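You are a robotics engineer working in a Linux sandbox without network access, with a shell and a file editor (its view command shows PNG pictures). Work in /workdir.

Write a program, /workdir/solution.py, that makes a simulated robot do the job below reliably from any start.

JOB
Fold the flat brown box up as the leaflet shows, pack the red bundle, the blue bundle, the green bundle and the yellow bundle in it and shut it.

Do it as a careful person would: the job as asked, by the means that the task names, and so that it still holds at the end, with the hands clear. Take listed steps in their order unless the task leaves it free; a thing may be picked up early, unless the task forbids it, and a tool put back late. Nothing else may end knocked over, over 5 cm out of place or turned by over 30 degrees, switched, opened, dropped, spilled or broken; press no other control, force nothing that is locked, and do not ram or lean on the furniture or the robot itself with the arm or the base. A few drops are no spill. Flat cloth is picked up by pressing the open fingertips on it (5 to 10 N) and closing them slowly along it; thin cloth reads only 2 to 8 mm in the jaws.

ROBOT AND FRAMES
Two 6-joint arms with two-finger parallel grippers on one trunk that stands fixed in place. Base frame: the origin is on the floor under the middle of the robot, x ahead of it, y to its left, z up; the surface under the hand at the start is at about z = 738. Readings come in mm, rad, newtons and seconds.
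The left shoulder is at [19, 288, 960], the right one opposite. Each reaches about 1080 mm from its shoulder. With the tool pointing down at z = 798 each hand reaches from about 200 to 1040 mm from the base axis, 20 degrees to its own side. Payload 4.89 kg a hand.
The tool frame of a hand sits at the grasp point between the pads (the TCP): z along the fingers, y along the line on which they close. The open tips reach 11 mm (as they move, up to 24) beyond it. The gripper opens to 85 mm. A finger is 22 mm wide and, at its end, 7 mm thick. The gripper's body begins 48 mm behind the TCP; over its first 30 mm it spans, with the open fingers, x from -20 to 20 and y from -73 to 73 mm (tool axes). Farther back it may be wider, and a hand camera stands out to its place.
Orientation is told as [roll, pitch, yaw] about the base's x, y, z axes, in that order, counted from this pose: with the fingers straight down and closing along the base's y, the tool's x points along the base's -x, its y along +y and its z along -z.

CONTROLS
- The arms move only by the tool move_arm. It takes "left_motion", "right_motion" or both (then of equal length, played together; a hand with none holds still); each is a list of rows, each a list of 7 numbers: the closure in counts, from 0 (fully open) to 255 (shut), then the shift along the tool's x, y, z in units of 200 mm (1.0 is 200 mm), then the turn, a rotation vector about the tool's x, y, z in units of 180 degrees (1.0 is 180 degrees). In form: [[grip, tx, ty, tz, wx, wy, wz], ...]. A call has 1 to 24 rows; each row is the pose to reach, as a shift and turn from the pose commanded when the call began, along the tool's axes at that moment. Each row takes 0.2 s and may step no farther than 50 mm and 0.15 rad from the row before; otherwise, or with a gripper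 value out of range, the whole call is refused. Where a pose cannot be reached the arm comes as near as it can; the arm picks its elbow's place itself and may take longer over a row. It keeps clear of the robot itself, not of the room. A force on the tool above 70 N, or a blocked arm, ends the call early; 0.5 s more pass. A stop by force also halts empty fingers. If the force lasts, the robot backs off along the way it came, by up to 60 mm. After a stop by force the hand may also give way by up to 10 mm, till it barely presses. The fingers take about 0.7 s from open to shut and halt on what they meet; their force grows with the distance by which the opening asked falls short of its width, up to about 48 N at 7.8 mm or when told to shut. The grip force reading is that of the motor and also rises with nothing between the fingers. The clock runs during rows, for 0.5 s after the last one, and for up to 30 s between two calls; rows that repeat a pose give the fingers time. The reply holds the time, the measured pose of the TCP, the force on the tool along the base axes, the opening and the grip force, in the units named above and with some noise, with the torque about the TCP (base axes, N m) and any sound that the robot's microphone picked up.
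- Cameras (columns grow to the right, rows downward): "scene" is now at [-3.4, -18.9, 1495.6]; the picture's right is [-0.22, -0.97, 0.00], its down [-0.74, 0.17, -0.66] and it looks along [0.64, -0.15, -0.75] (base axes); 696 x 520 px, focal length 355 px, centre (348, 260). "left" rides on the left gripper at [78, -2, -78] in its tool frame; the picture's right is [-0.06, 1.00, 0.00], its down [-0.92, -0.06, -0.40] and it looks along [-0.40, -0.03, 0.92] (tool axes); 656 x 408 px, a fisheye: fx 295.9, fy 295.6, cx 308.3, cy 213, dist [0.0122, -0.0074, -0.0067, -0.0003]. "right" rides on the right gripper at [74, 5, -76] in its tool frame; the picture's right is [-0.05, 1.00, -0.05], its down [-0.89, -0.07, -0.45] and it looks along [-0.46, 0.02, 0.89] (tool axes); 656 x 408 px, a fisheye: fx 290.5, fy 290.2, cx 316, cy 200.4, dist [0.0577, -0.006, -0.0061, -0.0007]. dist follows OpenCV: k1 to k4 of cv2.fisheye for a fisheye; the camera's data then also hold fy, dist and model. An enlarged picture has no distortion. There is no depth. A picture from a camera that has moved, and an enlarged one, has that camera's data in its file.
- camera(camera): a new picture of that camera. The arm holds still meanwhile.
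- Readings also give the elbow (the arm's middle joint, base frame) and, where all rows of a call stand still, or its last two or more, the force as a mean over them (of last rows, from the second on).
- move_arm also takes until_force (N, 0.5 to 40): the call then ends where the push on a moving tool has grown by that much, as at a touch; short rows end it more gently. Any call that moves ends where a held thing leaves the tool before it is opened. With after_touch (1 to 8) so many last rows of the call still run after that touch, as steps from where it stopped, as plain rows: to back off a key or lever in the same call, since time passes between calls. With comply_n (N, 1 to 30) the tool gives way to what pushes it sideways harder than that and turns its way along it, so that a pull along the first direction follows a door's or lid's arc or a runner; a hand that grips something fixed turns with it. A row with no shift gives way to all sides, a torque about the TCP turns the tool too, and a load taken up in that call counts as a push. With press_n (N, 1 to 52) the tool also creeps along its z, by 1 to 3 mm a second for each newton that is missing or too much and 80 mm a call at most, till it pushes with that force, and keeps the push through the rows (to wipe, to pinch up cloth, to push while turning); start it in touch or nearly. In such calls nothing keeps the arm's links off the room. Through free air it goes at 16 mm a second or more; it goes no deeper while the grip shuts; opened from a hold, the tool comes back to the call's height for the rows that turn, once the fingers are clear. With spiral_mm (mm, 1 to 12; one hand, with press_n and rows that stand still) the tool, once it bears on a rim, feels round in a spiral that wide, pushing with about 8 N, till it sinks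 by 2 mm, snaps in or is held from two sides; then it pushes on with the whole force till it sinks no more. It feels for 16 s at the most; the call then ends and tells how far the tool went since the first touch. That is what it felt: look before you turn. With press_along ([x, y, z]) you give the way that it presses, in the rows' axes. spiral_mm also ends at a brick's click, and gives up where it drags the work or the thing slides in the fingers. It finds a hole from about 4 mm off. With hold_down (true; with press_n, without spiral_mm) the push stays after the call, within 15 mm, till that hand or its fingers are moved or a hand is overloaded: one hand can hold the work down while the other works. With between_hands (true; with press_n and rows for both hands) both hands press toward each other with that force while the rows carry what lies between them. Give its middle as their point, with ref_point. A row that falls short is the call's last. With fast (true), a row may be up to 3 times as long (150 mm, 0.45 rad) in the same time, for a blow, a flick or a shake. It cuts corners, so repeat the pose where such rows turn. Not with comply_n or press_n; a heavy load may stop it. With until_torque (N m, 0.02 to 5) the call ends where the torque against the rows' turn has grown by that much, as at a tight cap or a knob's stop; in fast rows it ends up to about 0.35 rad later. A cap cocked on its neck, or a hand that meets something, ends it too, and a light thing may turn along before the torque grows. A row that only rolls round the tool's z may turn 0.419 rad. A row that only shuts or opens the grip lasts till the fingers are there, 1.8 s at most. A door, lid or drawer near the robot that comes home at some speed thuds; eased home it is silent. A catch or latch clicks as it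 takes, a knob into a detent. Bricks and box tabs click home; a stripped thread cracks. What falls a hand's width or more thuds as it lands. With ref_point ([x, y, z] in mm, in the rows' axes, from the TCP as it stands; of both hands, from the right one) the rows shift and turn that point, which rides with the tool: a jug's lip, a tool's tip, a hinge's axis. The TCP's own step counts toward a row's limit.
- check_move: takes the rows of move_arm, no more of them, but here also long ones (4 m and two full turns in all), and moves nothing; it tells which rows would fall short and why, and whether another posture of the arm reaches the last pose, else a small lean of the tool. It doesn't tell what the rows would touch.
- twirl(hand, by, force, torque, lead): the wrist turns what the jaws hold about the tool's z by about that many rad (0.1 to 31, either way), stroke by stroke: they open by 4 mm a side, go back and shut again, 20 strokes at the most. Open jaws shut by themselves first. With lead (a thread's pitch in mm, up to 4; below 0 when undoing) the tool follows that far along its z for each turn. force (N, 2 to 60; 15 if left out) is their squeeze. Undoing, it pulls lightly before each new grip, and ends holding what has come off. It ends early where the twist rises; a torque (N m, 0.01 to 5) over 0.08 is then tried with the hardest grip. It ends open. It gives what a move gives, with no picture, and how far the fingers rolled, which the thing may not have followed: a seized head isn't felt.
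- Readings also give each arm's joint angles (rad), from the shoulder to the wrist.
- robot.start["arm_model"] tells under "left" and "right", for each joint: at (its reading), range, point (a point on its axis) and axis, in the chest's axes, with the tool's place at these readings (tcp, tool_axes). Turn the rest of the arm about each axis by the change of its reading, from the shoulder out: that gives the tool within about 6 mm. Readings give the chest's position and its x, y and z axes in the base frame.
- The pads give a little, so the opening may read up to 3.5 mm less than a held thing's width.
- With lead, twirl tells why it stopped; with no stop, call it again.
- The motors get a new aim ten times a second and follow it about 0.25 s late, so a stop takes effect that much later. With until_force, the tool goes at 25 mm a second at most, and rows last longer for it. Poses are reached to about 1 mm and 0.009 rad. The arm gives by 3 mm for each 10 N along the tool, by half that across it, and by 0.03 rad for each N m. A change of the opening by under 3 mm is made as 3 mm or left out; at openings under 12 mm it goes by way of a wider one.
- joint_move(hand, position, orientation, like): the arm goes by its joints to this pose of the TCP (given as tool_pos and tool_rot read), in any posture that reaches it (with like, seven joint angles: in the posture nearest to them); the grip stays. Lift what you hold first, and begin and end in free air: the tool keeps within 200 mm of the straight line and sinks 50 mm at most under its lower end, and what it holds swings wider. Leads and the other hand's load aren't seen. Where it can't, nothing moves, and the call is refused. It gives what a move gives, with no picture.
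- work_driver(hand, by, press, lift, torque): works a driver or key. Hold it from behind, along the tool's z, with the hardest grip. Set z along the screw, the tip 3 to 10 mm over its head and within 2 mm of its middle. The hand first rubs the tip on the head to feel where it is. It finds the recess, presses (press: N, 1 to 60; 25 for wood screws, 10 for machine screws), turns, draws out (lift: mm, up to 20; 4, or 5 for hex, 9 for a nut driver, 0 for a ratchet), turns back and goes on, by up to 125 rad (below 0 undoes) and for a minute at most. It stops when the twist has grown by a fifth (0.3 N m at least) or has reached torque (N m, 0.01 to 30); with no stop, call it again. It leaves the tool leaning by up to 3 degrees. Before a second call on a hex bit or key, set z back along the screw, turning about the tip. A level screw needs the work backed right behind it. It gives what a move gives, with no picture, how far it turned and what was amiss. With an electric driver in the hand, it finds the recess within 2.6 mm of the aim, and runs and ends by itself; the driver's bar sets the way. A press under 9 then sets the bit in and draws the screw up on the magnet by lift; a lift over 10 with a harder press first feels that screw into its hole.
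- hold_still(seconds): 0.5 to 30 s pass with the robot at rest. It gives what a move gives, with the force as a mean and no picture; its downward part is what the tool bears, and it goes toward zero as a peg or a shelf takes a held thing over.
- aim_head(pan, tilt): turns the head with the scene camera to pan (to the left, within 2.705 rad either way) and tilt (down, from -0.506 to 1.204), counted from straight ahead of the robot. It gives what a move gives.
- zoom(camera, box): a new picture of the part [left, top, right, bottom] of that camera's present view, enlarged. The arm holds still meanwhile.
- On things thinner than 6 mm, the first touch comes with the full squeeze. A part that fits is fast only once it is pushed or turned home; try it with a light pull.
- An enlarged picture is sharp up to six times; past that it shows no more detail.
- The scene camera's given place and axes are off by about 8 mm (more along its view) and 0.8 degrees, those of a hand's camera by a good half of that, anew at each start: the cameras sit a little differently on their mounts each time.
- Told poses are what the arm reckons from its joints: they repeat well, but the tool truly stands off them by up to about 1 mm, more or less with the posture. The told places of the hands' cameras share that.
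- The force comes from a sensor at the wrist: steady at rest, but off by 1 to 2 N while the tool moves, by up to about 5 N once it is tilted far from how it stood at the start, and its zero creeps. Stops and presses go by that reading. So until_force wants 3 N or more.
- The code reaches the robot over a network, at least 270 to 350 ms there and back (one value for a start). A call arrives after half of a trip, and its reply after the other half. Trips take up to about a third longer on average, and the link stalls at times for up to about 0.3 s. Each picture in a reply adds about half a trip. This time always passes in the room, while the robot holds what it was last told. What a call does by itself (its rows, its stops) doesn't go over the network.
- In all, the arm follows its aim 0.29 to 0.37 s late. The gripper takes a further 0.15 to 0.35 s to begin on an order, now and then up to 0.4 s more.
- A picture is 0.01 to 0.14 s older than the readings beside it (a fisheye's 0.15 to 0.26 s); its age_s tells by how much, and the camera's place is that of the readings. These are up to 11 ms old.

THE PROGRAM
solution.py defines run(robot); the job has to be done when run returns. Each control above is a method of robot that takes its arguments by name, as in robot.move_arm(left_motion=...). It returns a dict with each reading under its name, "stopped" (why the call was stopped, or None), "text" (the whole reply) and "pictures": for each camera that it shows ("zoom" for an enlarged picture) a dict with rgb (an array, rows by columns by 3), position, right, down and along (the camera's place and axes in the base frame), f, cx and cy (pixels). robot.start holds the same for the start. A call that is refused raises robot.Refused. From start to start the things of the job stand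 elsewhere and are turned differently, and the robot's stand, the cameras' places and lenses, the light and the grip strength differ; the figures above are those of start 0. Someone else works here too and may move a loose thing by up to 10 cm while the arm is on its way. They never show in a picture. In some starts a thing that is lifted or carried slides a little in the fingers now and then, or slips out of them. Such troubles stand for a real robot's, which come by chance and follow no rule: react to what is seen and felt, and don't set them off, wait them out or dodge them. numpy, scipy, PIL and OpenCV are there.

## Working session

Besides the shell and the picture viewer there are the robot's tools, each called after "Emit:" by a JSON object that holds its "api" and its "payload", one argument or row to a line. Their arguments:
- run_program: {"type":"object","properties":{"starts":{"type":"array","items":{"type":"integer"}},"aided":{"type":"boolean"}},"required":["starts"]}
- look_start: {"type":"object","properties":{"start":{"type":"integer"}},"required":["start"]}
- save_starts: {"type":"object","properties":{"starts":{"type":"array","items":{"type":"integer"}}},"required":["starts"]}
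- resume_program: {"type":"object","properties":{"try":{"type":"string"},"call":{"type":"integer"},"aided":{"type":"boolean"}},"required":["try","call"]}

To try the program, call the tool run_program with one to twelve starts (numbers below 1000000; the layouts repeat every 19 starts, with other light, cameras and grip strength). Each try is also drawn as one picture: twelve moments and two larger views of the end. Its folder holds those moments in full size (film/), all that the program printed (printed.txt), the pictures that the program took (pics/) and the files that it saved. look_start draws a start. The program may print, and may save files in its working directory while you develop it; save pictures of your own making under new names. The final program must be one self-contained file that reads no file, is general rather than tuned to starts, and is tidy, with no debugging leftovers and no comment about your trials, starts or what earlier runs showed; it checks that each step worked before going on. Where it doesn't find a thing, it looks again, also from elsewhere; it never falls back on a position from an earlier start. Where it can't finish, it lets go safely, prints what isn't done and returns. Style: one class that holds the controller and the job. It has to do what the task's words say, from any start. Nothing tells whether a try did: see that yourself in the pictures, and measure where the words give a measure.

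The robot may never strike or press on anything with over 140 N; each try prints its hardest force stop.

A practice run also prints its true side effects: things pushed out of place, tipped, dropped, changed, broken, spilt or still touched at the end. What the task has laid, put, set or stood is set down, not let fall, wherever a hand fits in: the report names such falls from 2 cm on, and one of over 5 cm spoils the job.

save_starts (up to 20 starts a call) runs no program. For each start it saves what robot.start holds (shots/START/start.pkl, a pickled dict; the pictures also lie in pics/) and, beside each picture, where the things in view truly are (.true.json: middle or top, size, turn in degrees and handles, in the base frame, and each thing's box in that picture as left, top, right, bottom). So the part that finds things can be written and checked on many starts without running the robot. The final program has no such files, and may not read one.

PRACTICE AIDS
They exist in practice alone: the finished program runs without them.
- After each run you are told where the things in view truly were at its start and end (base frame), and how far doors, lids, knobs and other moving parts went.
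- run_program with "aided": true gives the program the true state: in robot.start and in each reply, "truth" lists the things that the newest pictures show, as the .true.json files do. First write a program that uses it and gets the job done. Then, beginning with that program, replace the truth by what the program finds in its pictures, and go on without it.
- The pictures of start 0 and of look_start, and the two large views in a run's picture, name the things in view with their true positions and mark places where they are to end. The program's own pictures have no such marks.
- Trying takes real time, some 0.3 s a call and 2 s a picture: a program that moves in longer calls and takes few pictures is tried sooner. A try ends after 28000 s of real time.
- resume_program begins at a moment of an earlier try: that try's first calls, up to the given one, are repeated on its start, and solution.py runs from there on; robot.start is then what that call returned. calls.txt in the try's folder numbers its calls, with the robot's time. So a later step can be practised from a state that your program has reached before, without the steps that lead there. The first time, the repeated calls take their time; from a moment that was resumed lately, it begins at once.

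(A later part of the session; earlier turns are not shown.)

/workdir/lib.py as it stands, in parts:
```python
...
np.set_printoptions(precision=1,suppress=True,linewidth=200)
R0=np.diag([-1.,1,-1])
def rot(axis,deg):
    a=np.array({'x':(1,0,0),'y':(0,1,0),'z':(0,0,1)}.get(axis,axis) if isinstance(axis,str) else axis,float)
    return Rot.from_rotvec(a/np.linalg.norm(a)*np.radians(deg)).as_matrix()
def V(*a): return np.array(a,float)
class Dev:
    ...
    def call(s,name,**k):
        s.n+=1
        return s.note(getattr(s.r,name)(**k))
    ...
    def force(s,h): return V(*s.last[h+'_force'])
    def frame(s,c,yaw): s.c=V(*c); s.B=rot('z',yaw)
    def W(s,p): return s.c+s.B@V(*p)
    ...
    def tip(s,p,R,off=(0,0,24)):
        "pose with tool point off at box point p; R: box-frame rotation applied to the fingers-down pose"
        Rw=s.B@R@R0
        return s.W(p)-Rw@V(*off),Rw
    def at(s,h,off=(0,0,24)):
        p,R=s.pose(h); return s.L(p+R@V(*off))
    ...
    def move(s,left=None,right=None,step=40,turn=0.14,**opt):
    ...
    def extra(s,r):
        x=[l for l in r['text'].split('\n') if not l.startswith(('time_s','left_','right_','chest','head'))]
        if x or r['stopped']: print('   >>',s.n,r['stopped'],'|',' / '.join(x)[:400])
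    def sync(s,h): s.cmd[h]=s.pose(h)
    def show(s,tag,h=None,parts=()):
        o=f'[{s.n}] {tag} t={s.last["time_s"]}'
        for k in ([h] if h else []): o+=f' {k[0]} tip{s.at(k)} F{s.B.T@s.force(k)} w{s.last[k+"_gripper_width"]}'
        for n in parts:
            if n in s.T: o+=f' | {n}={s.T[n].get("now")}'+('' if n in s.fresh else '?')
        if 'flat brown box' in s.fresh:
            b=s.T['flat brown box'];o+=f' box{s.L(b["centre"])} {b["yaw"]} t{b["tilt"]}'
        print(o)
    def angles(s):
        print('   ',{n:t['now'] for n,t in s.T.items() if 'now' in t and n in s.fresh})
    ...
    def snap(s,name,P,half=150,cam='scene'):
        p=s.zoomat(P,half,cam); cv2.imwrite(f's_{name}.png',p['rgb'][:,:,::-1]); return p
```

View /workdir/tmp/a.png

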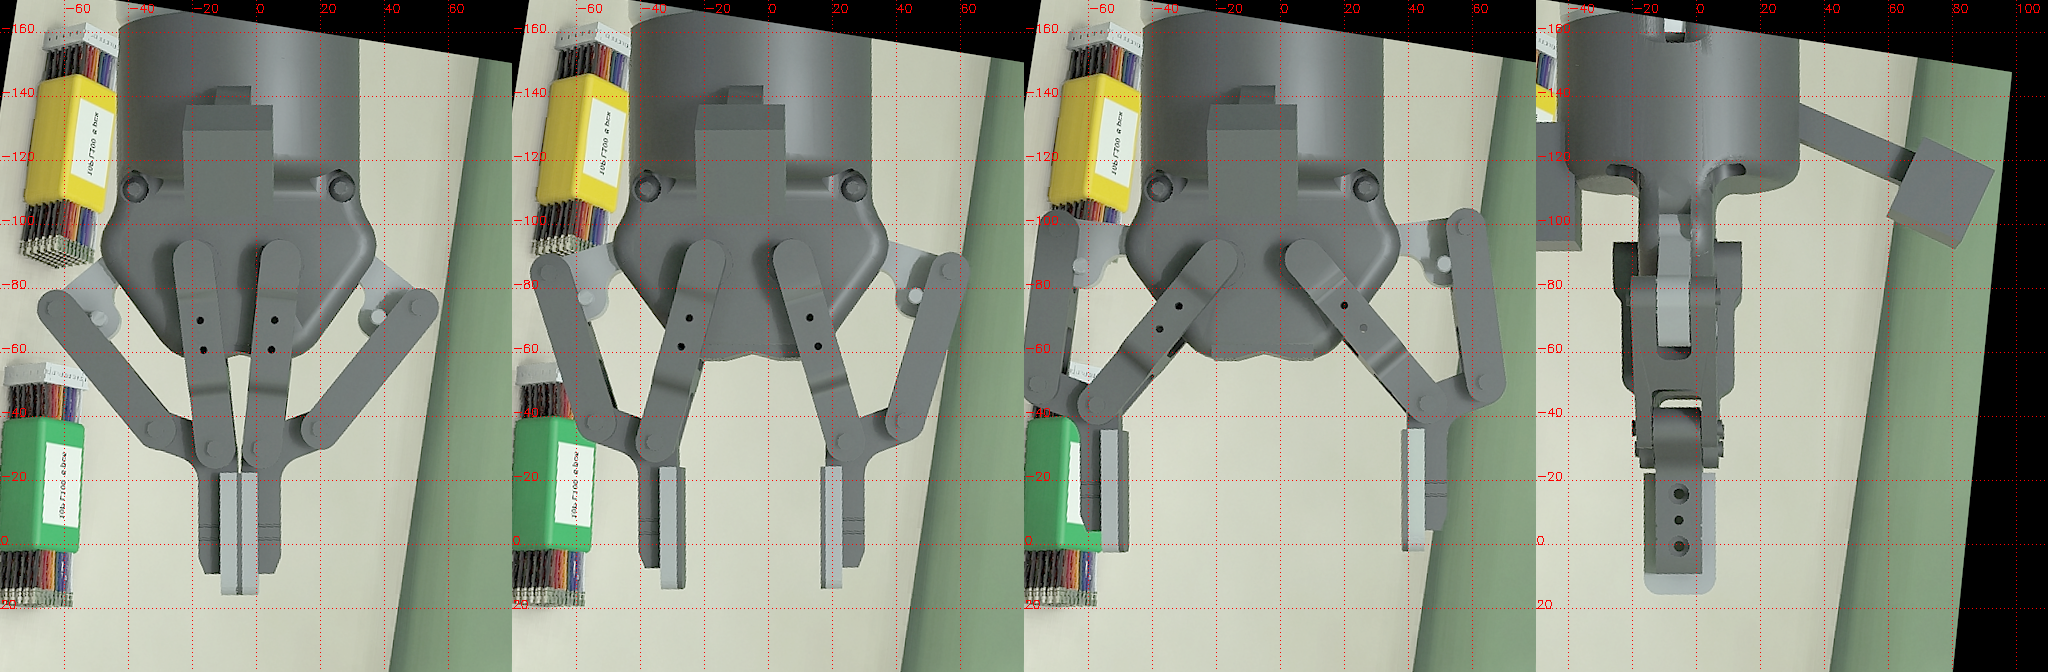

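```bash
cd /workdir; sed -i "s/('time_s','left_','right_','chest','head'))\]/('time_s','left_','right_','chest','head','left joints allow','right joints allow','stopped in'))]/; s/print('   >>',s.n,r\['stopped'\],/print('   >>',s.n,(r['stopped'] or '')[:90],/" lib.py
cat >> lib.py <<'EOF'
    def hold(s,h,p,R,f=20,g=255,off=(0,0,24)):
        s.move(**{h:[(*s.tip((p[0],p[1],110),R,off),g),s.tip((p[0],p[1],p[2]+8),R,off)]})
        s.move(**{h:[s.tip((p[0],p[1],p[2]-8),R,off)]},step=2,until_force=4)
        P,Rw=s.cmd[h]; s.move(**{h:[(P-V(0,0,0.28*f),Rw)]},step=3); s.show('hold',h)
    def up(s,h,dz=80,g=None):
        P,R=s.cmd[h]; s.move(**{h:[(P+V(0,0,dz),R)]})
I=np.eye(3)
def cs(a): return np.cos(np.radians(a)),np.sin(np.radians(a))
EOF
cat > exp/e2.py <<'EOF'
def run(robot):
    s=Dev(robot); s.frame([480.7,110.7,738],8.75)
    s.call('aim_head',pan=0.2,tilt=0.95)
    s.hold('left',(20,60,6),rot('x',-25))
    off=(11,0,24); y=-50; P=['right side']
    s.move(right=[(*s.tip((148,y,80),I,off),255),s.tip((148,y,6),I,off)])
    s.move(right=[s.tip((148,y,-8),I,off)],step=2,until_force=4); s.show('table','right',P)
    z0=s.at('right',off)[2]+0.3
    s.move(right=[s.tip((148,y,z0),I,off)])
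    for x in (142,141,140,139,138,137.5):
        s.move(right=[s.tip((x,y,z0),I,off)]*3,step=2); s.show(f'x{x}','right',P)
    s.show('l','left')
    r=41
    for a in (5,10,20,30,40,50,60):
        c,sn=cs(a)
        s.move(right=[s.tip((96.5+r*cs(b)[0],y,z0+r*cs(b)[1]),I,off) for b in (a-5,a,a,a)],step=3); s.show(f'a{a}','right',P)
    s.snap('a',s.W((100,0,20)))
    s.move(right=[s.tip((96.5+60*c,y,z0+60*sn),I,off)],step=5); s.show('rel','right',P)
    s.call('hold_still',seconds=3); s.show('wait','right',P)
    s.angles()
    s.snap('b',s.W((100,0,20)))
    s.move(right=[s.tip((150,y,50),I,off),s.tip((150,y,8),I,off)])
    for a in (60,75,90,105,120,135):
        pts=[s.tip((96.5+32*cs(b)[0]+1.5*cs(b)[1],y,1.5+32*cs(b)[1]-1.5*cs(b)[0]),I,off) for b in range(90,a+1,5)]
        s.move(right=[s.tip((98+43*max(0,cs(a)[0]),y,20),I,off)]*2+pts+pts[-1:]*2,step=5); s.show(f'push{a}','right',P)
        s.move(right=pts[::-1]+[s.tip((145,y,15),I,off)],step=10); s.show('rel','right',P)
        s.call('hold_still',seconds=3); s.show('wait','right',P)
    s.call('hold_still',seconds=20); s.show('wait','right',P)
    s.angles()
    s.snap('c',s.W((100,0,20)))
EOF
cat lib.py exp/e2.py > solution.py
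```

```text
(no output)
```

Emit:
{"api": "run_program", "payload": {
  "starts": [0],
  "aided": true
}}

```text
start 0: the program ran to its end; ended at 136 s after 47 calls; force stops 0; side effects: flat box is still touched; picture: runs/004_start0/film.png
truly, at the start (base frame, mm): flat brown box middle [481.0, 111.0, 740.0], turned 9.0 degrees; red bundle middle [639.0, -168.0, 751.0], turned -31.0 degrees; flat brown box inside top [481.0, 112.0, 741.0], turned 9.0 degrees; blue bundle middle [487.0, -483.0, 751.0], turned 57.0 degrees; green bundle middle [707.0, -208.0, 751.0], turned 173.0 degrees; yellow bundle middle [696.0, -357.0, 751.0], turned 179.0 degrees; flat brown box right side middle [598.0, 129.0, 740.0], turned to 0.0 degrees (shut 90.0, open 0.0); leaflet middle [783.0, 136.0, 871.0], turned -97.0 degrees; flat brown box right front ear middle [613.0, 25.0, 740.0], turned to -0.0 degrees (shut 90.0, open 0.0); flat brown box right back ear middle [582.0, 230.0, 740.0], turned to 0.0 degrees (shut 90.0, open 0.0); flat brown box front wall middle [497.0, 9.0, 740.0], turned to -0.0 degrees (shut 90.0, open 0.0); flat brown box back wall middle [465.0, 213.0, 740.0], turned to -0.0 degrees (shut 90.0, open 0.0); flat brown box wall top middle [500.0, -16.0, 740.0], turned to -0.0 degrees (shut 90.0, open 0.0); flat brown box inner wall middle [504.0, -40.0, 740.0], turned to 0.0 degrees (shut 90.0, open 0.0); flat brown box right lid wing middle [557.0, 329.0, 740.0], turned to 0.0 degrees (shut 90.0, open 0.0); flat brown box left side middle [364.0, 93.0, 740.0], turned to 0.0 degrees (shut 90.0, open 0.0)
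truly, at the end (base frame, mm): flat brown box middle [480.0, 111.0, 740.0], turned 8.0 degrees; red bundle middle [639.0, -168.0, 751.0], turned -31.0 degrees; flat brown box inside top [480.0, 113.0, 741.0], turned 8.0 degrees; blue bundle middle [487.0, -483.0, 751.0], turned 57.0 degrees; green bundle middle [707.0, -208.0, 751.0], turned 173.0 degrees; yellow bundle middle [696.0, -357.0, 751.0], turned 179.0 degrees; flat brown box back wall middle [465.0, 213.0, 740.0], turned to 0.0 degrees (shut 90.0, open 0.0); flat brown box right side middle [597.0, 128.0, 740.0], turned to 0.9 degrees (shut 90.0, open 0.0); flat brown box right front ear middle [612.0, 23.0, 740.0], turned to -0.0 degrees (shut 90.0, open 0.0); flat brown box right back ear middle [582.0, 229.0, 740.0], turned to 0.0 degrees (shut 90.0, open 0.0); flat brown box lid middle [452.0, 310.0, 740.0], turned to -0.0 degrees (shut 90.0, open 0.0); flat brown box left back ear middle [349.0, 196.0, 740.0], turned to 0.0 degrees (shut 90.0, open 0.0); leaflet middle [783.0, 136.0, 871.0], turned -97.0 degrees; flat brown box left side middle [363.0, 94.0, 740.0], turned to 0.0 degrees (shut 90.0, open 0.0); flat brown box right lid wing middle [558.0, 328.0, 740.0], turned to 0.0 degrees (shut 90.0, open 0.0); flat brown box front wall middle [494.0, 9.0, 740.0], turned to -0.0 degrees (shut 90.0, open 0.0)
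truly, parts that move: flat brown box right side turns from 90 (shut) to 0 (open) degrees: 0 at the start, 0 to 1 on the way, 0.9 at the end; flat brown box right front ear turns from 90 (shut) to 0 (open) degrees: -0 at the start, -0 to -0 on the way, -0 at the end; flat brown box right back ear turns from 90 (shut) to 0 (open) degrees: 0 at the start, 0 to 0 on the way, 0 at the end; flat brown box front wall turns from 90 (shut) to 0 (open) degrees: -0 at the start, -0 to -0 on the way, -0 at the end; flat brown box back wall turns from 90 (shut) to 0 (open) degrees: -0 at the start, -0 to -0 on the way, 0 at the end; flat brown box wall top turns from 90 (shut) to 0 (open) degrees: -0 at the start, -0 to -0 on the way, -0 at the end; flat brown box inner wall turns from 90 (shut) to 0 (open) degrees: 0 at the start, 0 to 0 on the way, 0 at the end; flat brown box right lid wing turns from 90 (shut) to 0 (open) degrees: 0 at the start, 0 to 0 on the way, 0 at the end
 -0.7  0.2] w0.0 | right side=1.0 box[-0.6  0.4  2. ] 8.0 t0
    {'right side': 1.0, 'right front ear': 0.0, 'right back ear': 0.0, 'front wall': 0.0, 'back wall': 0.0, 'right lid wing': 0.0, 'left side': 0.0, 'lid': -0.0, 'left back ear': 0.0}
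[27] push60 t=51.0 r tip[130.5 -50.1  19.7] F[ 0.2 -0.3  0.4] w0.0 | right side=1.0 box[-0.6  0.4  2. ] 8.0 t0
[28] rel t=52.6 r tip[155.6 -50.6  14.5] F[-0.  -0.9  0.2] w0.0 | right side=1.0 box[-0.6  0.4  2. ] 8.0 t0
[29] wait t=56.5 r tip[156.5 -50.3  14.6] F[-0.  -0.9  0.7] w0.0 | right side=1.0 box[-0.6  0.4  2. ] 8.0 t0
[30] push75 t=59.2 r tip[120.8 -50.   19.5] F[-0.  -0.7 -0.6] w0.0 | right side=1.0 box[-0.6  0.4  2. ] 8.0 t0
[31] rel t=61.0 r tip[156.2 -50.2  15.1] F[-0.2 -0.5 -0.2] w0.0 | right side=1.0 box[-0.6  0.4  2. ] 8.0 t0
[32] wait t=64.8 r tip[156.2 -50.1  15.3] F[-0.4 -0.3 -0.2] w0.0 | right side=1.0 box[-0.6  0.4  2. ] 8.0 t0
[33] push90 t=69.0 r tip[109.1 -50.7  33.1] F[ 0.5  0.  -1.3] w0.0 | right side=1.0 box[-0.6  0.4  2. ] 8.0 t0
[34] rel t=71.4 r tip[155.7 -49.9  14.6] F[0.5 0.4 0.5] w0.0 | right side=1.0 box[-0.6  0.4  2. ] 8.0 t0
[35] wait t=75.2 r tip[155.7 -49.9  14.7] F[0.3 0.3 0.4] w0.0 | right side=1.0 box[-0.6  0.4  2. ] 8.0 t0
[36] push105 t=80.0 r tip[101.3 -50.5  32.8] F[0.5 0.4 0.2] w0.0 | right side=1.0 box[-0.6  0.4  2. ] 8.0 t0
[37] rel t=83.0 r tip[156.5 -49.7  14.3] F[0.2 0.1 0. ] w0.0 | right side=1.0 box[-0.6  0.4  2. ] 8.0 t0
[38] wait t=86.8 r tip[156.6 -49.7  14.5] F[0.7 0.2 0. ] w0.0 | right side=1.0 box[-0.6  0.4  2. ] 8.0 t0
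[39] push120 t=92.2 r tip[ 93.3 -50.1  30.6] F[-0.5 -0.1 -0.2] w0.0 | right side=1.0 box[-0.6  0.4  2. ] 8.0 t0
[40] rel t=95.8 r tip[156.3 -50.2  14.4] F[-0.3 -0.1  0.1] w0.0 | right side=1.0 box[-0.6  0.4  2. ] 8.0 t0
[41] wait t=99.7 r tip[156.4 -50.3  14.6] F[-0.6  0.1  0.2] w0.0 | right side=1.0 box[-0.6  0.4  2. ] 8.0 t0
[43] push135 t=106.6 r tip[ 86.6 -50.8  25.3] F[ 0.1 -0.3 -0.7] w0.0 | right side=1.0 box[-0.6  0.4  2. ] 8.0 t0
[44] rel t=110.8 r tip[156.2 -50.2  14.3] F[-0.1 -0.1  0. ] w0.0 | right side=1.0 box[-0.6  0.4  2. ] 8.0 t0
[45] wait t=114.6 r tip[156.3 -50.2  14.5] F[ 0.1 -0.  -0.1] w0.0 | right side=1.0 box[-0.6  0.4  2. ] 8.0 t0
[46] wait t=135.5 r tip[156.3 -50.2  14.5] F[-0.1 -0.1 -0.2] w0.0 | right side=0.9 box[-0.6  0.4  2. ] 8.0 t0
    {'right side': 0.9, 'right front ear': -0.0, 'right back ear': 0.0, 'front wall': -0.0, 'back wall': 0.0, 'right lid wing': 0.0, 'left side': 0.0, 'lid': -0.0, 'left back ear': 0.0}
```

```bash
cd /workdir; cat > last.sh <<'EOF'
#!/bin/bash
cd /workdir; R=$(ls -d runs/* | tail -1); echo $R; cut -c1-${1:-220} $R/printed.txt
EOF
chmod +x last.sh; ./last.sh
```

```text
runs/004_start0
   >> 3 stopped in row 7 (left hand): the force on the tool changed by as much as was asked; the c | 
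[4] hold t=7.7 l tip[20.  60.3  3.8] F[-2.6 -1.  13.3] w0.0 box[0.3 0.3 2. ] 9.0 t0
   >> 6 stopped in row 5 (right hand): the force on the tool changed by as much as was asked; the  | 
[6] table t=13.7 r tip[158.5 -49.8   0.3] F[-0.2 -0.2  1.2] w0.0 | right side=0.0 box[0.3 0.3 2. ] 9.0 t0
[8] x142 t=16.8 r tip[153.2 -50.1   0.5] F[ 0.8 -0.4  0.2] w0.0 | right side=0.0 box[0.3 0.3 2. ] 9.0 t0
[9] x141 t=18.4 r tip[152.  -50.2   0.6] F[ 1.2 -0.2  0.4] w0.0 | right side=0.0 box[0.3 0.3 2. ] 9.0 t0
[10] x140 t=19.9 r tip[151.1 -50.2   0.6] F[ 0.8 -0.   0.5] w0.0 | right side=0.0 box[0.3 0.3 2. ] 9.0 t0
[11] x139 t=21.5 r tip[150.8 -50.4   0.6] F[ 2.4 -0.7  0.5] w0.0 | right side=0.1 box[0.3 0.3 2. ] 9.0 t0
[12] x138 t=23.1 r tip[149.7 -50.5   0.7] F[ 2.5 -0.9  0. ] w0.0 | right side=0.1 box[-0.6  0.4  2. ] 8.0 t0
[13] x137.5 t=24.6 r tip[149.7 -50.6   0.7] F[ 2.2 -0.3  0.2] w0.0 | right side=0.1 box[-0.6  0.4  2. ] 8.0 t0
[13] l t=24.6 l tip[20.1 60.3  4.4] F[-1.8  0.1  3.5] w0.0 box[-0.6  0.4  2. ] 8.0 t0
[14] a5 t=26.6 r tip[148.9 -49.7   3.5] F[ 0.4 -0.4  0.6] w0.0 | right side=1.0 box[-0.6  0.4  2. ] 8.0 t0
[15] a10 t=28.6 r tip[147.9 -49.8   7.4] F[ 0.5  0.4 -0.3] w0.0 | right side=1.0 box[-0.6  0.4  2. ] 8.0 t0
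[16] a20 t=30.8 r tip[146.9 -49.8  14.3] F[ 0.1 -0.1  0.4] w0.0 | right side=1.0 box[-0.6  0.4  2. ] 8.0 t0
[17] a30 t=33.0 r tip[143.6 -50.   20.5] F[ 0.3  0.4 -0.4] w0.0 | right side=1.0 box[-0.6  0.4  2. ] 8.0 t0
[18] a40 t=35.2 r tip[139.3 -50.3  26.8] F[ 0.4 -0.3 -0.1] w0.0 | right side=1.0 box[-0.6  0.4  2. ] 8.0 t0
[19] a50 t=37.5 r tip[134.  -49.8  31.6] F[ 0.9 -0.4  0.2] w0.0 | right side=1.0 box[-0.6  0.4  2. ] 8.0 t0
[20] a60 t=39.6 r tip[128.3 -50.1  35.4] F[ 0.3 -0.6  0. ] w0.0 | right side=1.0 box[-0.6  0.4  2. ] 8.0 t0
[23] rel t=42.5 r tip[138.2 -49.6  52.6] F[-0.2 -0.6  0.3] w0.0 | right side=1.0 box[-0.6  0.4  2. ] 8.0 t0
[24] wait t=46.3 r tip[138.1 -49.6  52.5] F[-0.3 -0.7  0.2] w0.0 | right side=1.0 box[-0.6  0.4  2. ] 8.0 t0
    {'right side': 1.0, 'right front ear': 0.0, 'right back ear': 0.0, 'front wall': 0.0, 'back wall': 0.0, 'right lid wing': 0.0, 'left side': 0.0, 'lid': -0.0, 'left back ear': 0.0}
[27] push60 t=51.0 r tip[130.5 -50.1  19.7] F[ 0.2 -0.3  0.4] w0.0 | right side=1.0 box[-0.6  0.4  2. ] 8.0 t0
[28] rel t=52.6 r tip[155.6 -50.6  14.5] F[-0.  -0.9  0.2] w0.0 | right side=1.0 box[-0.6  0.4  2. ] 8.0 t0
[29] wait t=56.5 r tip[156.5 -50.3  14.6] F[-0.  -0.9  0.7] w0.0 | right side=1.0 box[-0.6  0.4  2. ] 8.0 t0
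[30] push75 t=59.2 r tip[120.8 -50.   19.5] F[-0.  -0.7 -0.6] w0.0 | right side=1.0 box[-0.6  0.4  2. ] 8.0 t0
[31] rel t=61.0 r tip[156.2 -50.2  15.1] F[-0.2 -0.5 -0.2] w0.0 | right side=1.0 box[-0.6  0.4  2. ] 8.0 t0
[32] wait t=64.8 r tip[156.2 -50.1  15.3] F[-0.4 -0.3 -0.2] w0.0 | right side=1.0 box[-0.6  0.4  2. ] 8.0 t0
[33] push90 t=69.0 r tip[109.1 -50.7  33.1] F[ 0.5  0.  -1.3] w0.0 | right side=1.0 box[-0.6  0.4  2. ] 8.0 t0
[34] rel t=71.4 r tip[155.7 -49.9  14.6] F[0.5 0.4 0.5] w0.0 | right side=1.0 box[-0.6  0.4  2. ] 8.0 t0
[35] wait t=75.2 r tip[155.7 -49.9  14.7] F[0.3 0.3 0.4] w0.0 | right side=1.0 box[-0.6  0.4  2. ] 8.0 t0
[36] push105 t=80.0 r tip[101.3 -50.5  32.8] F[0.5 0.4 0.2] w0.0 | right side=1.0 box[-0.6  0.4  2. ] 8.0 t0
[37] rel t=83.0 r tip[156.5 -49.7  14.3] F[0.2 0.1 0. ] w0.0 | right side=1.0 box[-0.6  0.4  2. ] 8.0 t0
[38] wait t=86.8 r tip[156.6 -49.7  14.5] F[0.7 0.2 0. ] w0.0 | right side=1.0 box[-0.6  0.4  2. ] 8.0 t0
[39] push120 t=92.2 r tip[ 93.3 -50.1  30.6] F[-0.5 -0.1 -0.2] w0.0 | right side=1.0 box[-0.6  0.4  2. ] 8.0 t0
[40] rel t=95.8 r tip[156.3 -50.2  14.4] F[-0.3 -0.1  0.1] w0.0 | right side=1.0 box[-0.6  0.4  2. ] 8.0 t0
[41] wait t=99.7 r tip[156.4 -50.3  14.6] F[-0.6  0.1  0.2] w0.0 | right side=1.0 box[-0.6  0.4  2. ] 8.0 t0
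[43] push135 t=106.6 r tip[ 86.6 -50.8  25.3] F[ 0.1 -0.3 -0.7] w0.0 | right side=1.0 box[-0.6  0.4  2. ] 8.0 t0
[44] rel t=110.8 r tip[156.2 -50.2  14.3] F[-0.1 -0.1  0. ] w0.0 | right side=1.0 box[-0.6  0.4  2. ] 8.0 t0
[45] wait t=114.6 r tip[156.3 -50.2  14.5] F[ 0.1 -0.  -0.1] w0.0 | right side=1.0 box[-0.6  0.4  2. ] 8.0 t0
[46] wait t=135.5 r tip[156.3 -50.2  14.5] F[-0.1 -0.1 -0.2] w0.0 | right side=0.9 box[-0.6  0.4  2. ] 8.0 t0
    {'right side': 0.9, 'right front ear': -0.0, 'right back ear': 0.0, 'front wall': -0.0, 'back wall': 0.0, 'right lid wing': 0.0, 'left side': 0.0, 'lid': -0.0, 'left back ear': 0.0}
```

```bash
cd /workdir; python3 - <<'EOF'
s=open('lib.py').read()
s=s.replace("""        P,Rw=s.cmd[h]; s.move(**{h:[(P-V(0,0,0.28*f),Rw)]},step=3); s.show('hold',h)""","""        P,Rw=s.cmd[h]; s.move(**{h:[(P,Rw)]*3},press_n=f,hold_down=True,press_along=list(Rw.T@V(0,0,-1))); s.show('hold',h)""")
s=s.replace("R0=np.diag","""_log=open('log.txt','w')
def print(*a): _log.write(' '.join(map(str,a))+'\\n'); _log.flush()
R0=np.diag""",1)
s=s.replace("if x or r['stopped']: print","if x or (r['stopped'] and 'as much as was asked' not in r['stopped']): print")
s=s.replace("    def show(s,tag,h=None,parts=()):","    off=(0,0,24)\n    def show(s,tag,h=None,parts=()):").replace("tip{s.at(k)}","{s.at(k,s.off)}")
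open('lib.py','w').write(s)
EOF
sed -i 's#$R/printed.txt#$R/log.txt $R/printed.txt#' last.sh
cat > exp/e2.py <<'EOF'
def run(robot):
    s=Dev(robot); s.frame([480.7,110.7,738],8.75)
    s.call('aim_head',pan=0.2,tilt=0.95)
    s.hold('left',(10,30,6),rot('y',-15),f=30,g=0,off=(0,0,11))
    s.off=off=(11,0,24); y=-10; P=['right side']
    s.move(right=[(*s.tip((148,-200,120),I,off),255),s.tip((148,y,60),I,off),s.tip((148,y,6),I,off)])
    s.move(right=[s.tip((148,y,-8),I,off)],step=2,until_force=4); s.show('table','right',P)
    z0=s.at('right',off)[2]+0.1
    for x in (141,139,138,137):
        s.move(right=[s.tip((x,y,z0),I,off)]*2,step=4); s.show(f'x{x}','right',P)
    s.show('l','left')
    r=40.5
    for a in (5,10,20,30,40,50,60):
        c,sn=cs(a)
        s.move(right=[s.tip((96.5+r*cs(b)[0],y,z0+r*cs(b)[1]),I,off) for b in (a-5,a,a)],step=4); s.show(f'a{a}','right',P)
        if s.force('right')[2]>-0.8 and np.linalg.norm(s.force('right'))<1.5: return
    s.snap('a',s.W((100,0,20)))
    s.move(right=[s.tip((96.5+60*c,y,z0+60*sn),I,off)],step=5); s.show('rel','right',P)
    s.call('hold_still',seconds=2); s.show('wait','right',P)
    s.angles()
EOF
cat lib.py exp/e2.py > solution.py
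```

```text
(no output)
```

Emit:
{"api": "run_program", "payload": {
  "starts": [0],
  "aided": true
}}

```text
start 0: the program ran to its end; ended at 24 s after 12 calls; force stops 0; side effects: flat box is still touched; picture: runs/005_start0/film.png
truly, at the start (base frame, mm): flat brown box middle [481.0, 111.0, 740.0], turned 9.0 degrees; red bundle middle [639.0, -168.0, 751.0], turned -31.0 degrees; flat brown box inside top [481.0, 112.0, 741.0], turned 9.0 degrees; blue bundle middle [487.0, -483.0, 751.0], turned 57.0 degrees; green bundle middle [707.0, -208.0, 751.0], turned 173.0 degrees; yellow bundle middle [696.0, -357.0, 751.0], turned 179.0 degrees; flat brown box right side middle [598.0, 129.0, 740.0], turned to 0.0 degrees (shut 90.0, open 0.0); leaflet middle [783.0, 136.0, 871.0], turned -97.0 degrees; flat brown box right front ear middle [613.0, 25.0, 740.0], turned to -0.0 degrees (shut 90.0, open 0.0); flat brown box right back ear middle [582.0, 230.0, 740.0], turned to 0.0 degrees (shut 90.0, open 0.0); flat brown box front wall middle [497.0, 9.0, 740.0], turned to -0.0 degrees (shut 90.0, open 0.0); flat brown box back wall middle [465.0, 213.0, 740.0], turned to -0.0 degrees (shut 90.0, open 0.0); flat brown box wall top middle [500.0, -16.0, 740.0], turned to -0.0 degrees (shut 90.0, open 0.0); flat brown box inner wall middle [504.0, -40.0, 740.0], turned to 0.0 degrees (shut 90.0, open 0.0); flat brown box right lid wing middle [557.0, 329.0, 740.0], turned to 0.0 degrees (shut 90.0, open 0.0); flat brown box left side middle [364.0, 93.0, 740.0], turned to 0.0 degrees (shut 90.0, open 0.0)
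truly, at the end (base frame, mm): flat brown box middle [481.0, 111.0, 740.0], turned 9.0 degrees; red bundle middle [639.0, -168.0, 751.0], turned -31.0 degrees; flat brown box inside top [481.0, 112.0, 741.0], turned 9.0 degrees; blue bundle middle [487.0, -483.0, 751.0], turned 57.0 degrees; green bundle middle [707.0, -208.0, 751.0], turned 173.0 degrees; yellow bundle middle [696.0, -357.0, 751.0], turned 179.0 degrees; flat brown box right side middle [598.0, 128.0, 740.0], turned to 0.9 degrees (shut 90.0, open 0.0); flat brown box back wall middle [465.0, 213.0, 740.0], turned to 0.0 degrees (shut 90.0, open 0.0); flat brown box right front ear middle [614.0, 24.0, 740.0], turned to -0.0 degrees (shut 90.0, open 0.0); flat brown box right back ear middle [582.0, 230.0, 740.0], turned to 0.0 degrees (shut 90.0, open 0.0); flat brown box left side middle [364.0, 93.0, 740.0], turned to 0.0 degrees (shut 90.0, open 0.0); flat brown box front wall middle [497.0, 8.0, 740.0], turned to -0.0 degrees (shut 90.0, open 0.0); flat brown box left back ear middle [349.0, 194.0, 740.0], turned to 0.0 degrees (shut 90.0, open 0.0); leaflet middle [783.0, 136.0, 871.0], turned -97.0 degrees; flat brown box wall top middle [500.0, -16.0, 740.0], turned to -0.0 degrees (shut 90.0, open 0.0); flat brown box lid middle [451.0, 309.0, 740.0], turned to -0.0 degrees (shut 90.0, open 0.0)
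truly, parts that move: flat brown box right side turns from 90 (shut) to 0 (open) degrees: 0 at the start, 0 to 3 on the way, 0.9 at the end; flat brown box right front ear turns from 90 (shut) to 0 (open) degrees: -0 at the start, -0 to -0 on the way, -0 at the end; flat brown box right back ear turns from 90 (shut) to 0 (open) degrees: 0 at the start, 0 to 0 on the way, 0 at the end; flat brown box front wall turns from 90 (shut) to 0 (open) degrees: -0 at the start, -0 to -0 on the way, -0 at the end; flat brown box back wall turns from 90 (shut) to 0 (open) degrees: -0 at the start, -0 to -0 on the way, 0 at the end; flat brown box wall top turns from 90 (shut) to 0 (open) degrees: -0 at the start, -0 to -0 on the way, -0 at the end; flat brown box inner wall turns from 90 (shut) to 0 (open) degrees: 0 at the start, 0 to 0 on the way, -0 at the end; flat brown box right lid wing turns from 90 (shut) to 0 (open) degrees: 0 at the start, 0 to 0 on the way, 0 at the end
```

```bash
cd /workdir; ./last.sh
```

```text
runs/005_start0
[4] hold t=7.7 l [13.4 29.8 -7.6] F[-2.9  2.4 28.1] w85.7 box[0.3 0.3 2. ] 9.0 t0
[6] table t=14.0 r [147.4 -10.6   0.3] F[0.2 0.2 0.4] w0.0 | right side=0.0 box[0.3 0.3 2. ] 9.0 t0
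[7] x141 t=16.4 r [141.2  -9.5   0.1] F[0.1 0.1 1.1] w0.0 | right side=0.0 box[0.3 0.3 2. ] 9.0 t0
[8] x139 t=17.8 r [140.   -9.6   0.2] F[1.3 0.3 2.1] w0.0 | right side=0.0 box[0.3 0.3 2. ] 9.0 t0
[9] x138 t=19.2 r [139.6  -9.6   0.2] F[3.9 1.2 1.6] w0.0 | right side=-0.0 box[0.3 0.3 2. ] 9.0 t0
[10] x137 t=20.6 r [139.6  -9.6   0.2] F[7.7 1.5 0. ] w0.0 | right side=0.0 box[0.3 0.3 2. ] 9.0 t0
[10] l t=20.6 l [  3.   29.4 -10.5] F[-3.2  1.8 30.7] w85.7 box[0.3 0.3 2. ] 9.0 t0
[11] a5 t=22.1 r [139.6  -9.8   2.4] F[ 7.5 -1.2 -1.3] w0.0 | right side=3.0 box[0.3 0.3 2. ] 9.0 t0
[12] a10 t=23.7 r [136.4  -9.2   6.1] F[ 0.3 -0.1 -0.1] w0.0 | right side=0.9 box[0.3 0.3 2. ] 9.0 t0
```

```bash
cd /workdir; cat > exp/e3.py <<'EOF'
def run(robot):
    s=Dev(robot); s.frame([480.7,110.7,738],8.75)
    y=-10; P=['right side']
    s.grip['right']=255
    for name,R,off,inter,st,zz in (('narrow fast',I,(11,0,24),3,10,0),('narrow fast hard',I,(11,0,24),5,10,-1.5),('narrow slow hard',I,(11,0,24),5,2,-1.5),
            ('flat fast',rot('z',90),(0,7,24),4,10,-1.5),('flat slow',rot('z',90),(0,7,24),4,2,-1.5)):
        print('=====',name); s.off=off
        s.move(right=[s.tip((150,y,50),R,off),s.tip((146,y,5),R,off)])
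        s.move(right=[s.tip((143,y,0.3),R,off),s.tip((140,y,zz),R,off),s.tip((139.7-inter,y,zz),R,off),s.tip((139.7-inter,y,zz),R,off)],step=3); s.show('in','right',P)
        r=43.2-inter
        s.move(right=[s.tip((96.5+r*cs(b)[0],y,zz+r*cs(b)[1]),R,off) for b in (14,28,42)],step=st); s.show('a42','right',P)
        if s.T['right side']['now']<10: continue
        s.call('hold_still',seconds=1); s.show('wait','right',P)
        s.move(right=[s.tip((150,y,45),R,off)]); s.show('rel','right',P)
        s.move(right=[s.tip((125,y,50),R,off),s.tip((125,y,15),R,off),s.tip((125,y,2),R,off),s.tip((125,y,2),R,off),s.tip((125,y,20),R,off)],step=20); s.show('flat','right',P)
EOF
cat lib.py exp/e3.py > solution.py
```

```text
(no output)
```

Emit:
{"api": "resume_program", "payload": {
  "try": "005_start0",
  "call": 6,
  "aided": true
}}

```text
start 0: the program ran to its end; ended at 54 s after 18 calls; force stops 0; side effects: flat box is still touched; picture: runs/006_start0/film.png
truly, at the start (base frame, mm): flat brown box middle [481.0, 111.0, 740.0], turned 9.0 degrees; red bundle middle [639.0, -168.0, 751.0], turned -31.0 degrees; flat brown box inside top [481.0, 112.0, 741.0], turned 9.0 degrees; blue bundle middle [487.0, -483.0, 751.0], turned 57.0 degrees; green bundle middle [707.0, -208.0, 751.0], turned 173.0 degrees; yellow bundle middle [696.0, -357.0, 751.0], turned 179.0 degrees; flat brown box right side middle [598.0, 129.0, 740.0], turned to 0.0 degrees (shut 90.0, open 0.0); leaflet middle [783.0, 136.0, 871.0], turned -97.0 degrees; flat brown box right front ear middle [613.0, 25.0, 740.0], turned to -0.0 degrees (shut 90.0, open 0.0); flat brown box right back ear middle [582.0, 230.0, 740.0], turned to 0.0 degrees (shut 90.0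, open 0.0); flat brown box front wall middle [497.0, 9.0, 740.0], turned to -0.0 degrees (shut 90.0, open 0.0); flat brown box back wall middle [465.0, 213.0, 740.0], turned to -0.0 degrees (shut 90.0, open 0.0); flat brown box wall top middle [500.0, -16.0, 740.0], turned to -0.0 degrees (shut 90.0, open 0.0); flat brown box inner wall middle [504.0, -40.0, 740.0], turned to 0.0 degrees (shut 90.0, open 0.0); flat brown box right lid wing middle [557.0, 329.0, 740.0], turned to 0.0 degrees (shut 90.0, open 0.0); flat brown box left side middle [364.0, 93.0, 740.0], turned to 0.0 degrees (shut 90.0, open 0.0)
truly, at the end (base frame, mm): flat brown box middle [480.0, 110.0, 740.0], turned 8.0 degrees; red bundle middle [639.0, -168.0, 751.0], turned -31.0 degrees; flat brown box inside top [480.0, 111.0, 741.0], turned 8.0 degrees; blue bundle middle [487.0, -483.0, 751.0], turned 57.0 degrees; green bundle middle [707.0, -208.0, 751.0], turned 173.0 degrees; yellow bundle middle [696.0, -357.0, 751.0], turned 179.0 degrees; flat brown box right side middle [597.0, 127.0, 744.0], turned to 10.9 degrees (shut 90.0, open 0.0); flat brown box back wall middle [465.0, 212.0, 740.0], turned to 0.0 degrees (shut 90.0, open 0.0); flat brown box right front ear middle [612.0, 22.0, 744.0], turned to 0.0 degrees (shut 90.0, open 0.0); flat brown box right back ear middle [582.0, 228.0, 744.0], turned to 0.0 degrees (shut 90.0, open 0.0); flat brown box left side middle [363.0, 93.0, 740.0], turned to 0.0 degrees (shut 90.0, open 0.0); flat brown box front wall middle [495.0, 7.0, 740.0], turned to 0.0 degrees (shut 90.0, open 0.0); flat brown box left back ear middle [349.0, 194.0, 740.0], turned to 0.0 degrees (shut 90.0, open 0.0); flat brown box wall top middle [499.0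, -17.0, 740.0], turned to -0.0 degrees (shut 90.0, open 0.0); leaflet middle [783.0, 136.0, 871.0], turned -97.0 degrees; flat brown box lid middle [451.0, 309.0, 740.0], turned to -0.0 degrees (shut 90.0, open 0.0)
truly, parts that move: flat brown box right side turns from 90 (shut) to 0 (open) degrees: 0 at the start, 0 to 49 on the way, 10.9 at the end; flat brown box right front ear turns from 90 (shut) to 0 (open) degrees: -0 at the start, -0 to -0 on the way, 0 at the end; flat brown box right back ear turns from 90 (shut) to 0 (open) degrees: 0 at the start, 0 to 0 on the way, 0 at the end; flat brown box front wall turns from 90 (shut) to 0 (open) degrees: -0 at the start, -0 to -0 on the way, 0 at the end; flat brown box back wall turns from 90 (shut) to 0 (open) degrees: -0 at the start, -0 to -0 on the way, 0 at the end; flat brown box wall top turns from 90 (shut) to 0 (open) degrees: -0 at the start, -0 to -0 on the way, -0 at the end; flat brown box inner wall turns from 90 (shut) to 0 (open) degrees: 0 at the start, 0 to 0 on the way, -0 at the end; flat brown box right lid wing turns from 90 (shut) to 0 (open) degrees: 0 at the start, 0 to 0 on the way, 0 at the end
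```

```bash
cd /workdir; ./last.sh
```

```text
runs/006_start0
===== narrow fast
[2] in t=18.2 r [139.9  -9.4   0. ] F[7.3 0.1 0.2] w0.0 | right side=0.0 box[0.3 0.3 2. ] 9.0 t0
[3] a42 t=19.7 r [126.3  -9.6  26.8] F[ 0.3 -0.1  0.2] w0.0 | right side=0.2 box[0.3 0.3 2. ] 9.0 t0
===== narrow fast hard
[5] in t=23.6 r [139.6  -9.5   0. ] F[12.1  0.6  1.1] w0.0 | right side=0.1 box[ 0.2 -0.7  2. ] 9.0 t0
[6] a42 t=25.2 r [125.4  -9.5  23.8] F[ 0.   0.1 -0.2] w0.0 | right side=0.0 box[ 0.2 -0.7  2. ] 8.0 t0
===== narrow slow hard
[8] in t=29.2 r [139.3  -9.5   0.1] F[11.6  1.8  1.1] w0.0 | right side=0.0 box[ 0.2 -0.7  2. ] 8.0 t0
[9] a42 t=33.1 r [125.5  -9.3  23.6] F[ 0.6 -0.6  0.3] w0.0 | right side=0.0 box[-0.8 -0.6  2. ] 8.0 t0
===== flat fast
[11] in t=39.3 r [137.8  -9.9   0.3] F[5.8 0.  1.7] w0.0 | right side=0.0 box[-0.8 -0.6  2. ] 8.0 t0
[12] a42 t=40.9 r [125.4  -9.2  23.9] F[ 0.5 -0.5 -0.4] w0.0 | right side=8.8 box[-0.8 -0.6  2. ] 8.0 t0
===== flat slow
   !! short right [6.5 1.2 4.3]
[14] in t=44.8 r [142.7  -9.6   2.7] F[16.8 -0.3  2.7] w0.0 | right side=12.0 box[-0.8 -0.6  2. ] 8.0 t0
[15] a42 t=48.7 r [129.   -9.8  26.4] F[8.1 0.4 2. ] w0.0 | right side=48.8 box[-0.8 -0.6  2. ] 8.0 t0
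[16] wait t=50.6 r [128.9  -9.8  26.5] F[8.  0.4 2.2] w0.0 | right side=49.0 box[-0.8 -0.6  2. ] 8.0 t0
[17] rel t=51.8 r [150.4  -9.3  45.1] F[-0.1 -0.3  0.3] w0.0 | right side=22.8 box[-0.8 -0.6  2. ] 8.0 t0
[18] flat t=54.1 r [125.5  -9.5  19.3] F[-0.1  0.2  0.2] w0.0 | right side=10.9 box[-0.8 -0.6  2. ] 8.0 t0
```

```bash
cd /workdir; tail -3 runs/006_start0/calls.txt; cat > exp/e4.py <<'EOF'
def run(robot):
    s=Dev(robot); s.frame([480,110,738],8.3)
    y=-10; P=['right side']
    R=rot('z',90); s.off=off=(0,7,24)
    s.move(right=[s.tip((150,y,30),R,off),s.tip((146,y,2),R,off)])
    s.move(right=[s.tip((140,y,2),R,off)]+[s.tip((96.5+41*cs(b)[0],y,-5+41*cs(b)[1]),R,off) for b in (11,20,30,42)]+[s.tip((115,y,22),R,off)],step=5); s.show('a','right',P)
    def pt(b,r=36): return s.tip((96.5+r*cs(b)[0]+1.5*cs(b)[1],y,1.5+r*cs(b)[1]-1.5*cs(b)[0]),R,off if b<100 else off)
    for a in (90,110,125,140,155):
        pts=[pt(b) for b in range(90,a+1,5)]
        s.move(right=pts[::-3][::-1]+pts[-1:]*2,step=10); s.show(f'push{a}','right',P)
        s.move(right=pts[::-3]+[s.tip((135,y,22),R,off)],step=20); s.show('rel','right',P)
    s.call('hold_still',seconds=10); s.show('wait','right',P)
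    s.angles()
    s.snap('c',s.W((100,0,20)))
EOF
cat lib.py exp/e4.py > solution.py
```

```text
22 50.6 s hold_still
23 51.8 s move_arm
24 54.1 s move_arm
```

Emit:
{"api": "resume_program", "payload": {
  "try": "006_start0",
  "call": 24,
  "aided": true
}}

```text
start 0: the program ran to its end; ended at 95 s after 15 calls; force stops 0; side effects: flat box is still touched; picture: runs/007_start0/film.png
truly, at the start (base frame, mm): flat brown box middle [481.0, 111.0, 740.0], turned 9.0 degrees; red bundle middle [639.0, -168.0, 751.0], turned -31.0 degrees; flat brown box inside top [481.0, 112.0, 741.0], turned 9.0 degrees; blue bundle middle [487.0, -483.0, 751.0], turned 57.0 degrees; green bundle middle [707.0, -208.0, 751.0], turned 173.0 degrees; yellow bundle middle [696.0, -357.0, 751.0], turned 179.0 degrees; flat brown box right side middle [598.0, 129.0, 740.0], turned to 0.0 degrees (shut 90.0, open 0.0); leaflet middle [783.0, 136.0, 871.0], turned -97.0 degrees; flat brown box right front ear middle [613.0, 25.0, 740.0], turned to -0.0 degrees (shut 90.0, open 0.0); flat brown box right back ear middle [582.0, 230.0, 740.0], turned to 0.0 degrees (shut 90.0, open 0.0); flat brown box front wall middle [497.0, 9.0, 740.0], turned to -0.0 degrees (shut 90.0, open 0.0); flat brown box back wall middle [465.0, 213.0, 740.0], turned to -0.0 degrees (shut 90.0, open 0.0); flat brown box wall top middle [500.0, -16.0, 740.0], turned to -0.0 degrees (shut 90.0, open 0.0); flat brown box inner wall middle [504.0, -40.0, 740.0], turned to 0.0 degrees (shut 90.0, open 0.0); flat brown box right lid wing middle [557.0, 329.0, 740.0], turned to 0.0 degrees (shut 90.0, open 0.0); flat brown box left side middle [364.0, 93.0, 740.0], turned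 to 0.0 degrees (shut 90.0, open 0.0)
truly, at the end (base frame, mm): flat brown box middle [481.0, 110.0, 740.0], turned 8.0 degrees; red bundle middle [639.0, -168.0, 751.0], turned -31.0 degrees; flat brown box inside top [480.0, 111.0, 741.0], turned 8.0 degrees; green bundle middle [707.0, -208.0, 751.0], turned 173.0 degrees; flat brown box right side middle [586.0, 125.0, 759.0], turned to 61.2 degrees (shut 90.0, open 0.0); flat brown box back wall middle [466.0, 212.0, 740.0], turned to 0.0 degrees (shut 90.0, open 0.0); flat brown box right front ear middle [603.0, 21.0, 758.0], turned to -4.1 degrees (shut 90.0, open 0.0); flat brown box right back ear middle [573.0, 227.0, 758.0], turned to -4.5 degrees (shut 90.0, open 0.0); flat brown box left side middle [364.0, 93.0, 740.0], turned to 0.0 degrees (shut 90.0, open 0.0); flat brown box front wall middle [495.0, 7.0, 740.0], turned to -0.0 degrees (shut 90.0, open 0.0); flat brown box left back ear middle [349.0, 194.0, 740.0], turned to 0.0 degrees (shut 90.0, open 0.0); leaflet middle [783.0, 136.0, 871.0], turned -97.0 degrees; flat brown box wall top middle [499.0, -17.0, 740.0], turned to -0.0 degrees (shut 90.0, open 0.0); flat brown box lid middle [452.0, 309.0, 740.0], turned to -0.0 degrees (shut 90.0, open 0.0); flat brown box inner wall middle [502.0, -41.0, 740.0], turned to -0.0 degrees (shut 90.0, open 0.0); flat brown box left front ear middle [379.0, -11.0, 740.0], turned to -0.0 degrees (shut 90.0, open 0.0)
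truly, parts that move: flat brown box right side turns from 90 (shut) to 0 (open) degrees: 0 at the start, 0 to 142.2 on the way, 61.2 at the end; flat brown box right front ear turns from 90 (shut) to 0 (open) degrees: -0 at the start, -15.6 to -0 on the way, -4.1 at the end; flat brown box right back ear turns from 90 (shut) to 0 (open) degrees: 0 at the start, -15.6 to 0 on the way, -4.5 at the end; flat brown box front wall turns from 90 (shut) to 0 (open) degrees: -0 at the start, -0 to -0 on the way, -0 at the end; flat brown box back wall turns from 90 (shut) to 0 (open) degrees: -0 at the start, -0 to -0 on the way, 0 at the end; flat brown box wall top turns from 90 (shut) to 0 (open) degrees: -0 at the start, -0 to -0 on the way, -0 at the end; flat brown box inner wall turns from 90 (shut) to 0 (open) degrees: 0 at the start, 0 to 0 on the way, -0 at the end; flat brown box right lid wing turns from 90 (shut) to 0 (open) degrees: 0 at the start, 0 to 0 on the way, 0 at the end
```

```bash
cd /workdir; ./last.sh
```

```text
runs/007_start0
   !! short right [ 6.5  1.4 10.6]
[2] a t=58.8 r [122.1  -9.6  32.5] F[15.2  0.5 16.1] w0.0 | right side=61.2 box[0. 0. 2.] 8.0 t0
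[3] push90 t=60.8 r [99.6 -9.9 38.7] F[4.1 0.4 0.9] w0.0 | right side=86.1 box[0. 0. 2.] 8.0 t0
[4] rel t=62.6 r [134.3  -9.8  22.5] F[-0.3  0.6  0.2] w0.0 | right side=36.8 box[0. 0. 2.] 8.0 t0
[5] push110 t=65.1 r [ 87.1 -10.1  38. ] F[ 3.8 -0.2  2.6] w0.0 | right side=104.3 box[0. 0. 2.] 8.0 t0
[6] rel t=67.1 r [134.4 -10.3  21.9] F[ 0.5 -0.3  0.6] w0.0 | right side=41.1 box[0. 0. 2.] 8.0 t0
[7] push125 t=69.9 r [77.4 -9.8 33.2] F[ 2.3 -0.   3. ] w0.0 | right side=120.9 box[0. 0. 2.] 8.0 t0
[8] rel t=72.1 r [134.6 -10.2  21.8] F[0.6 0.4 0.3] w0.0 | right side=48.0 box[0. 0. 2.] 8.0 t0
[9] push140 t=75.0 r [70.4 -9.8 27.9] F[ 3.2 -0.4  2.6] w0.0 | right side=134.2 box[0. 0. 2.] 8.0 t0
[10] rel t=77.4 r [135.2  -9.5  22.2] F[-0.2 -0.5  0.6] w0.0 | right side=54.5 box[0. 0. 2.] 8.0 t0
[11] push155 t=80.5 r [66.5 -9.7 23.3] F[ 6.2 -0.4 10.2] w0.0 | right side=142.2 box[0. 0. 2.] 8.0 t0
[12] rel t=83.1 r [135.1  -9.6  22.4] F[ 0.4 -0.3  0.3] w0.0 | right side=60.1 box[0. 0. 2.] 8.0 t0
[13] wait t=93.9 r [135.1  -9.6  22.4] F[ 0.1 -0.4  0.3] w0.0 | right side=61.2 box[ 1.  -0.1  2. ] 8.0 t0
    {'right side': 61.2, 'back wall': 0.0, 'right front ear': -4.1, 'right back ear': -4.5, 'left side': 0.0, 'front wall': -0.0, 'left back ear': 0.0, 'wall top': -0.0, 'lid': -0.0, 'inner wall': -0.0}
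```

```bash
cd /workdir; tail -1 runs/007_start0/calls.txt; cat > exp/e5.py <<'EOF'
def run(robot):
    s=Dev(robot); s.frame([480,110,738],8.3)
    y=-10; P=['right side','right front ear']
    R=rot('z',90); s.off=off=(0,7,24)
    def pt(b,r=36): return s.tip((96.5+r*cs(b)[0]+1.5*cs(b)[1],y,1.5+r*cs(b)[1]-1.5*cs(b)[0]),R,off)
    def fc(b): return s.tip((96.5+43.2*cs(b)[0]+1.5*cs(b)[1],y,37.5*cs(b)[1]),R,off)
    for b in (70,80,90): s.move(right=[fc(b)]*3,step=10); s.show(f'push{b}','right',P)
    s.move(right=[pt(105),pt(120)]+[pt(135)]*3,step=10); s.show(f'push','right',P)
    s.call('hold_still',seconds=1); s.show('wait','right',P)
    s.call('hold_still',seconds=10); s.call('hold_still',seconds=1); s.show('wait','right',P)
    for b in (120,105): s.move(right=[pt(b)]*3,step=10); s.show(f'back{b}','right',P)
    for b in (90,80,70,50): s.move(right=[fc(b)]*3,step=5); s.show(f'back{b}','right',P)
    s.move(right=[fc(80)]+[pt(b) for b in range(90,151,15)],step=10); s.show(f'push','right',P)
    for b in (160,170,180): s.move(right=[pt(b)]*3,step=5); s.show(f'push{b}','right',P)
    s.snap('c',s.W((100,0,20)))
    s.move(right=[pt(b) for b in range(165,89,-15)]+[fc(80),fc(70),fc(50)],step=10); s.show(f'rel','right',P)
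    s.angles()
EOF
cat lib.py exp/e5.py > solution.py
```

```text
39 94.8 s zoom
```

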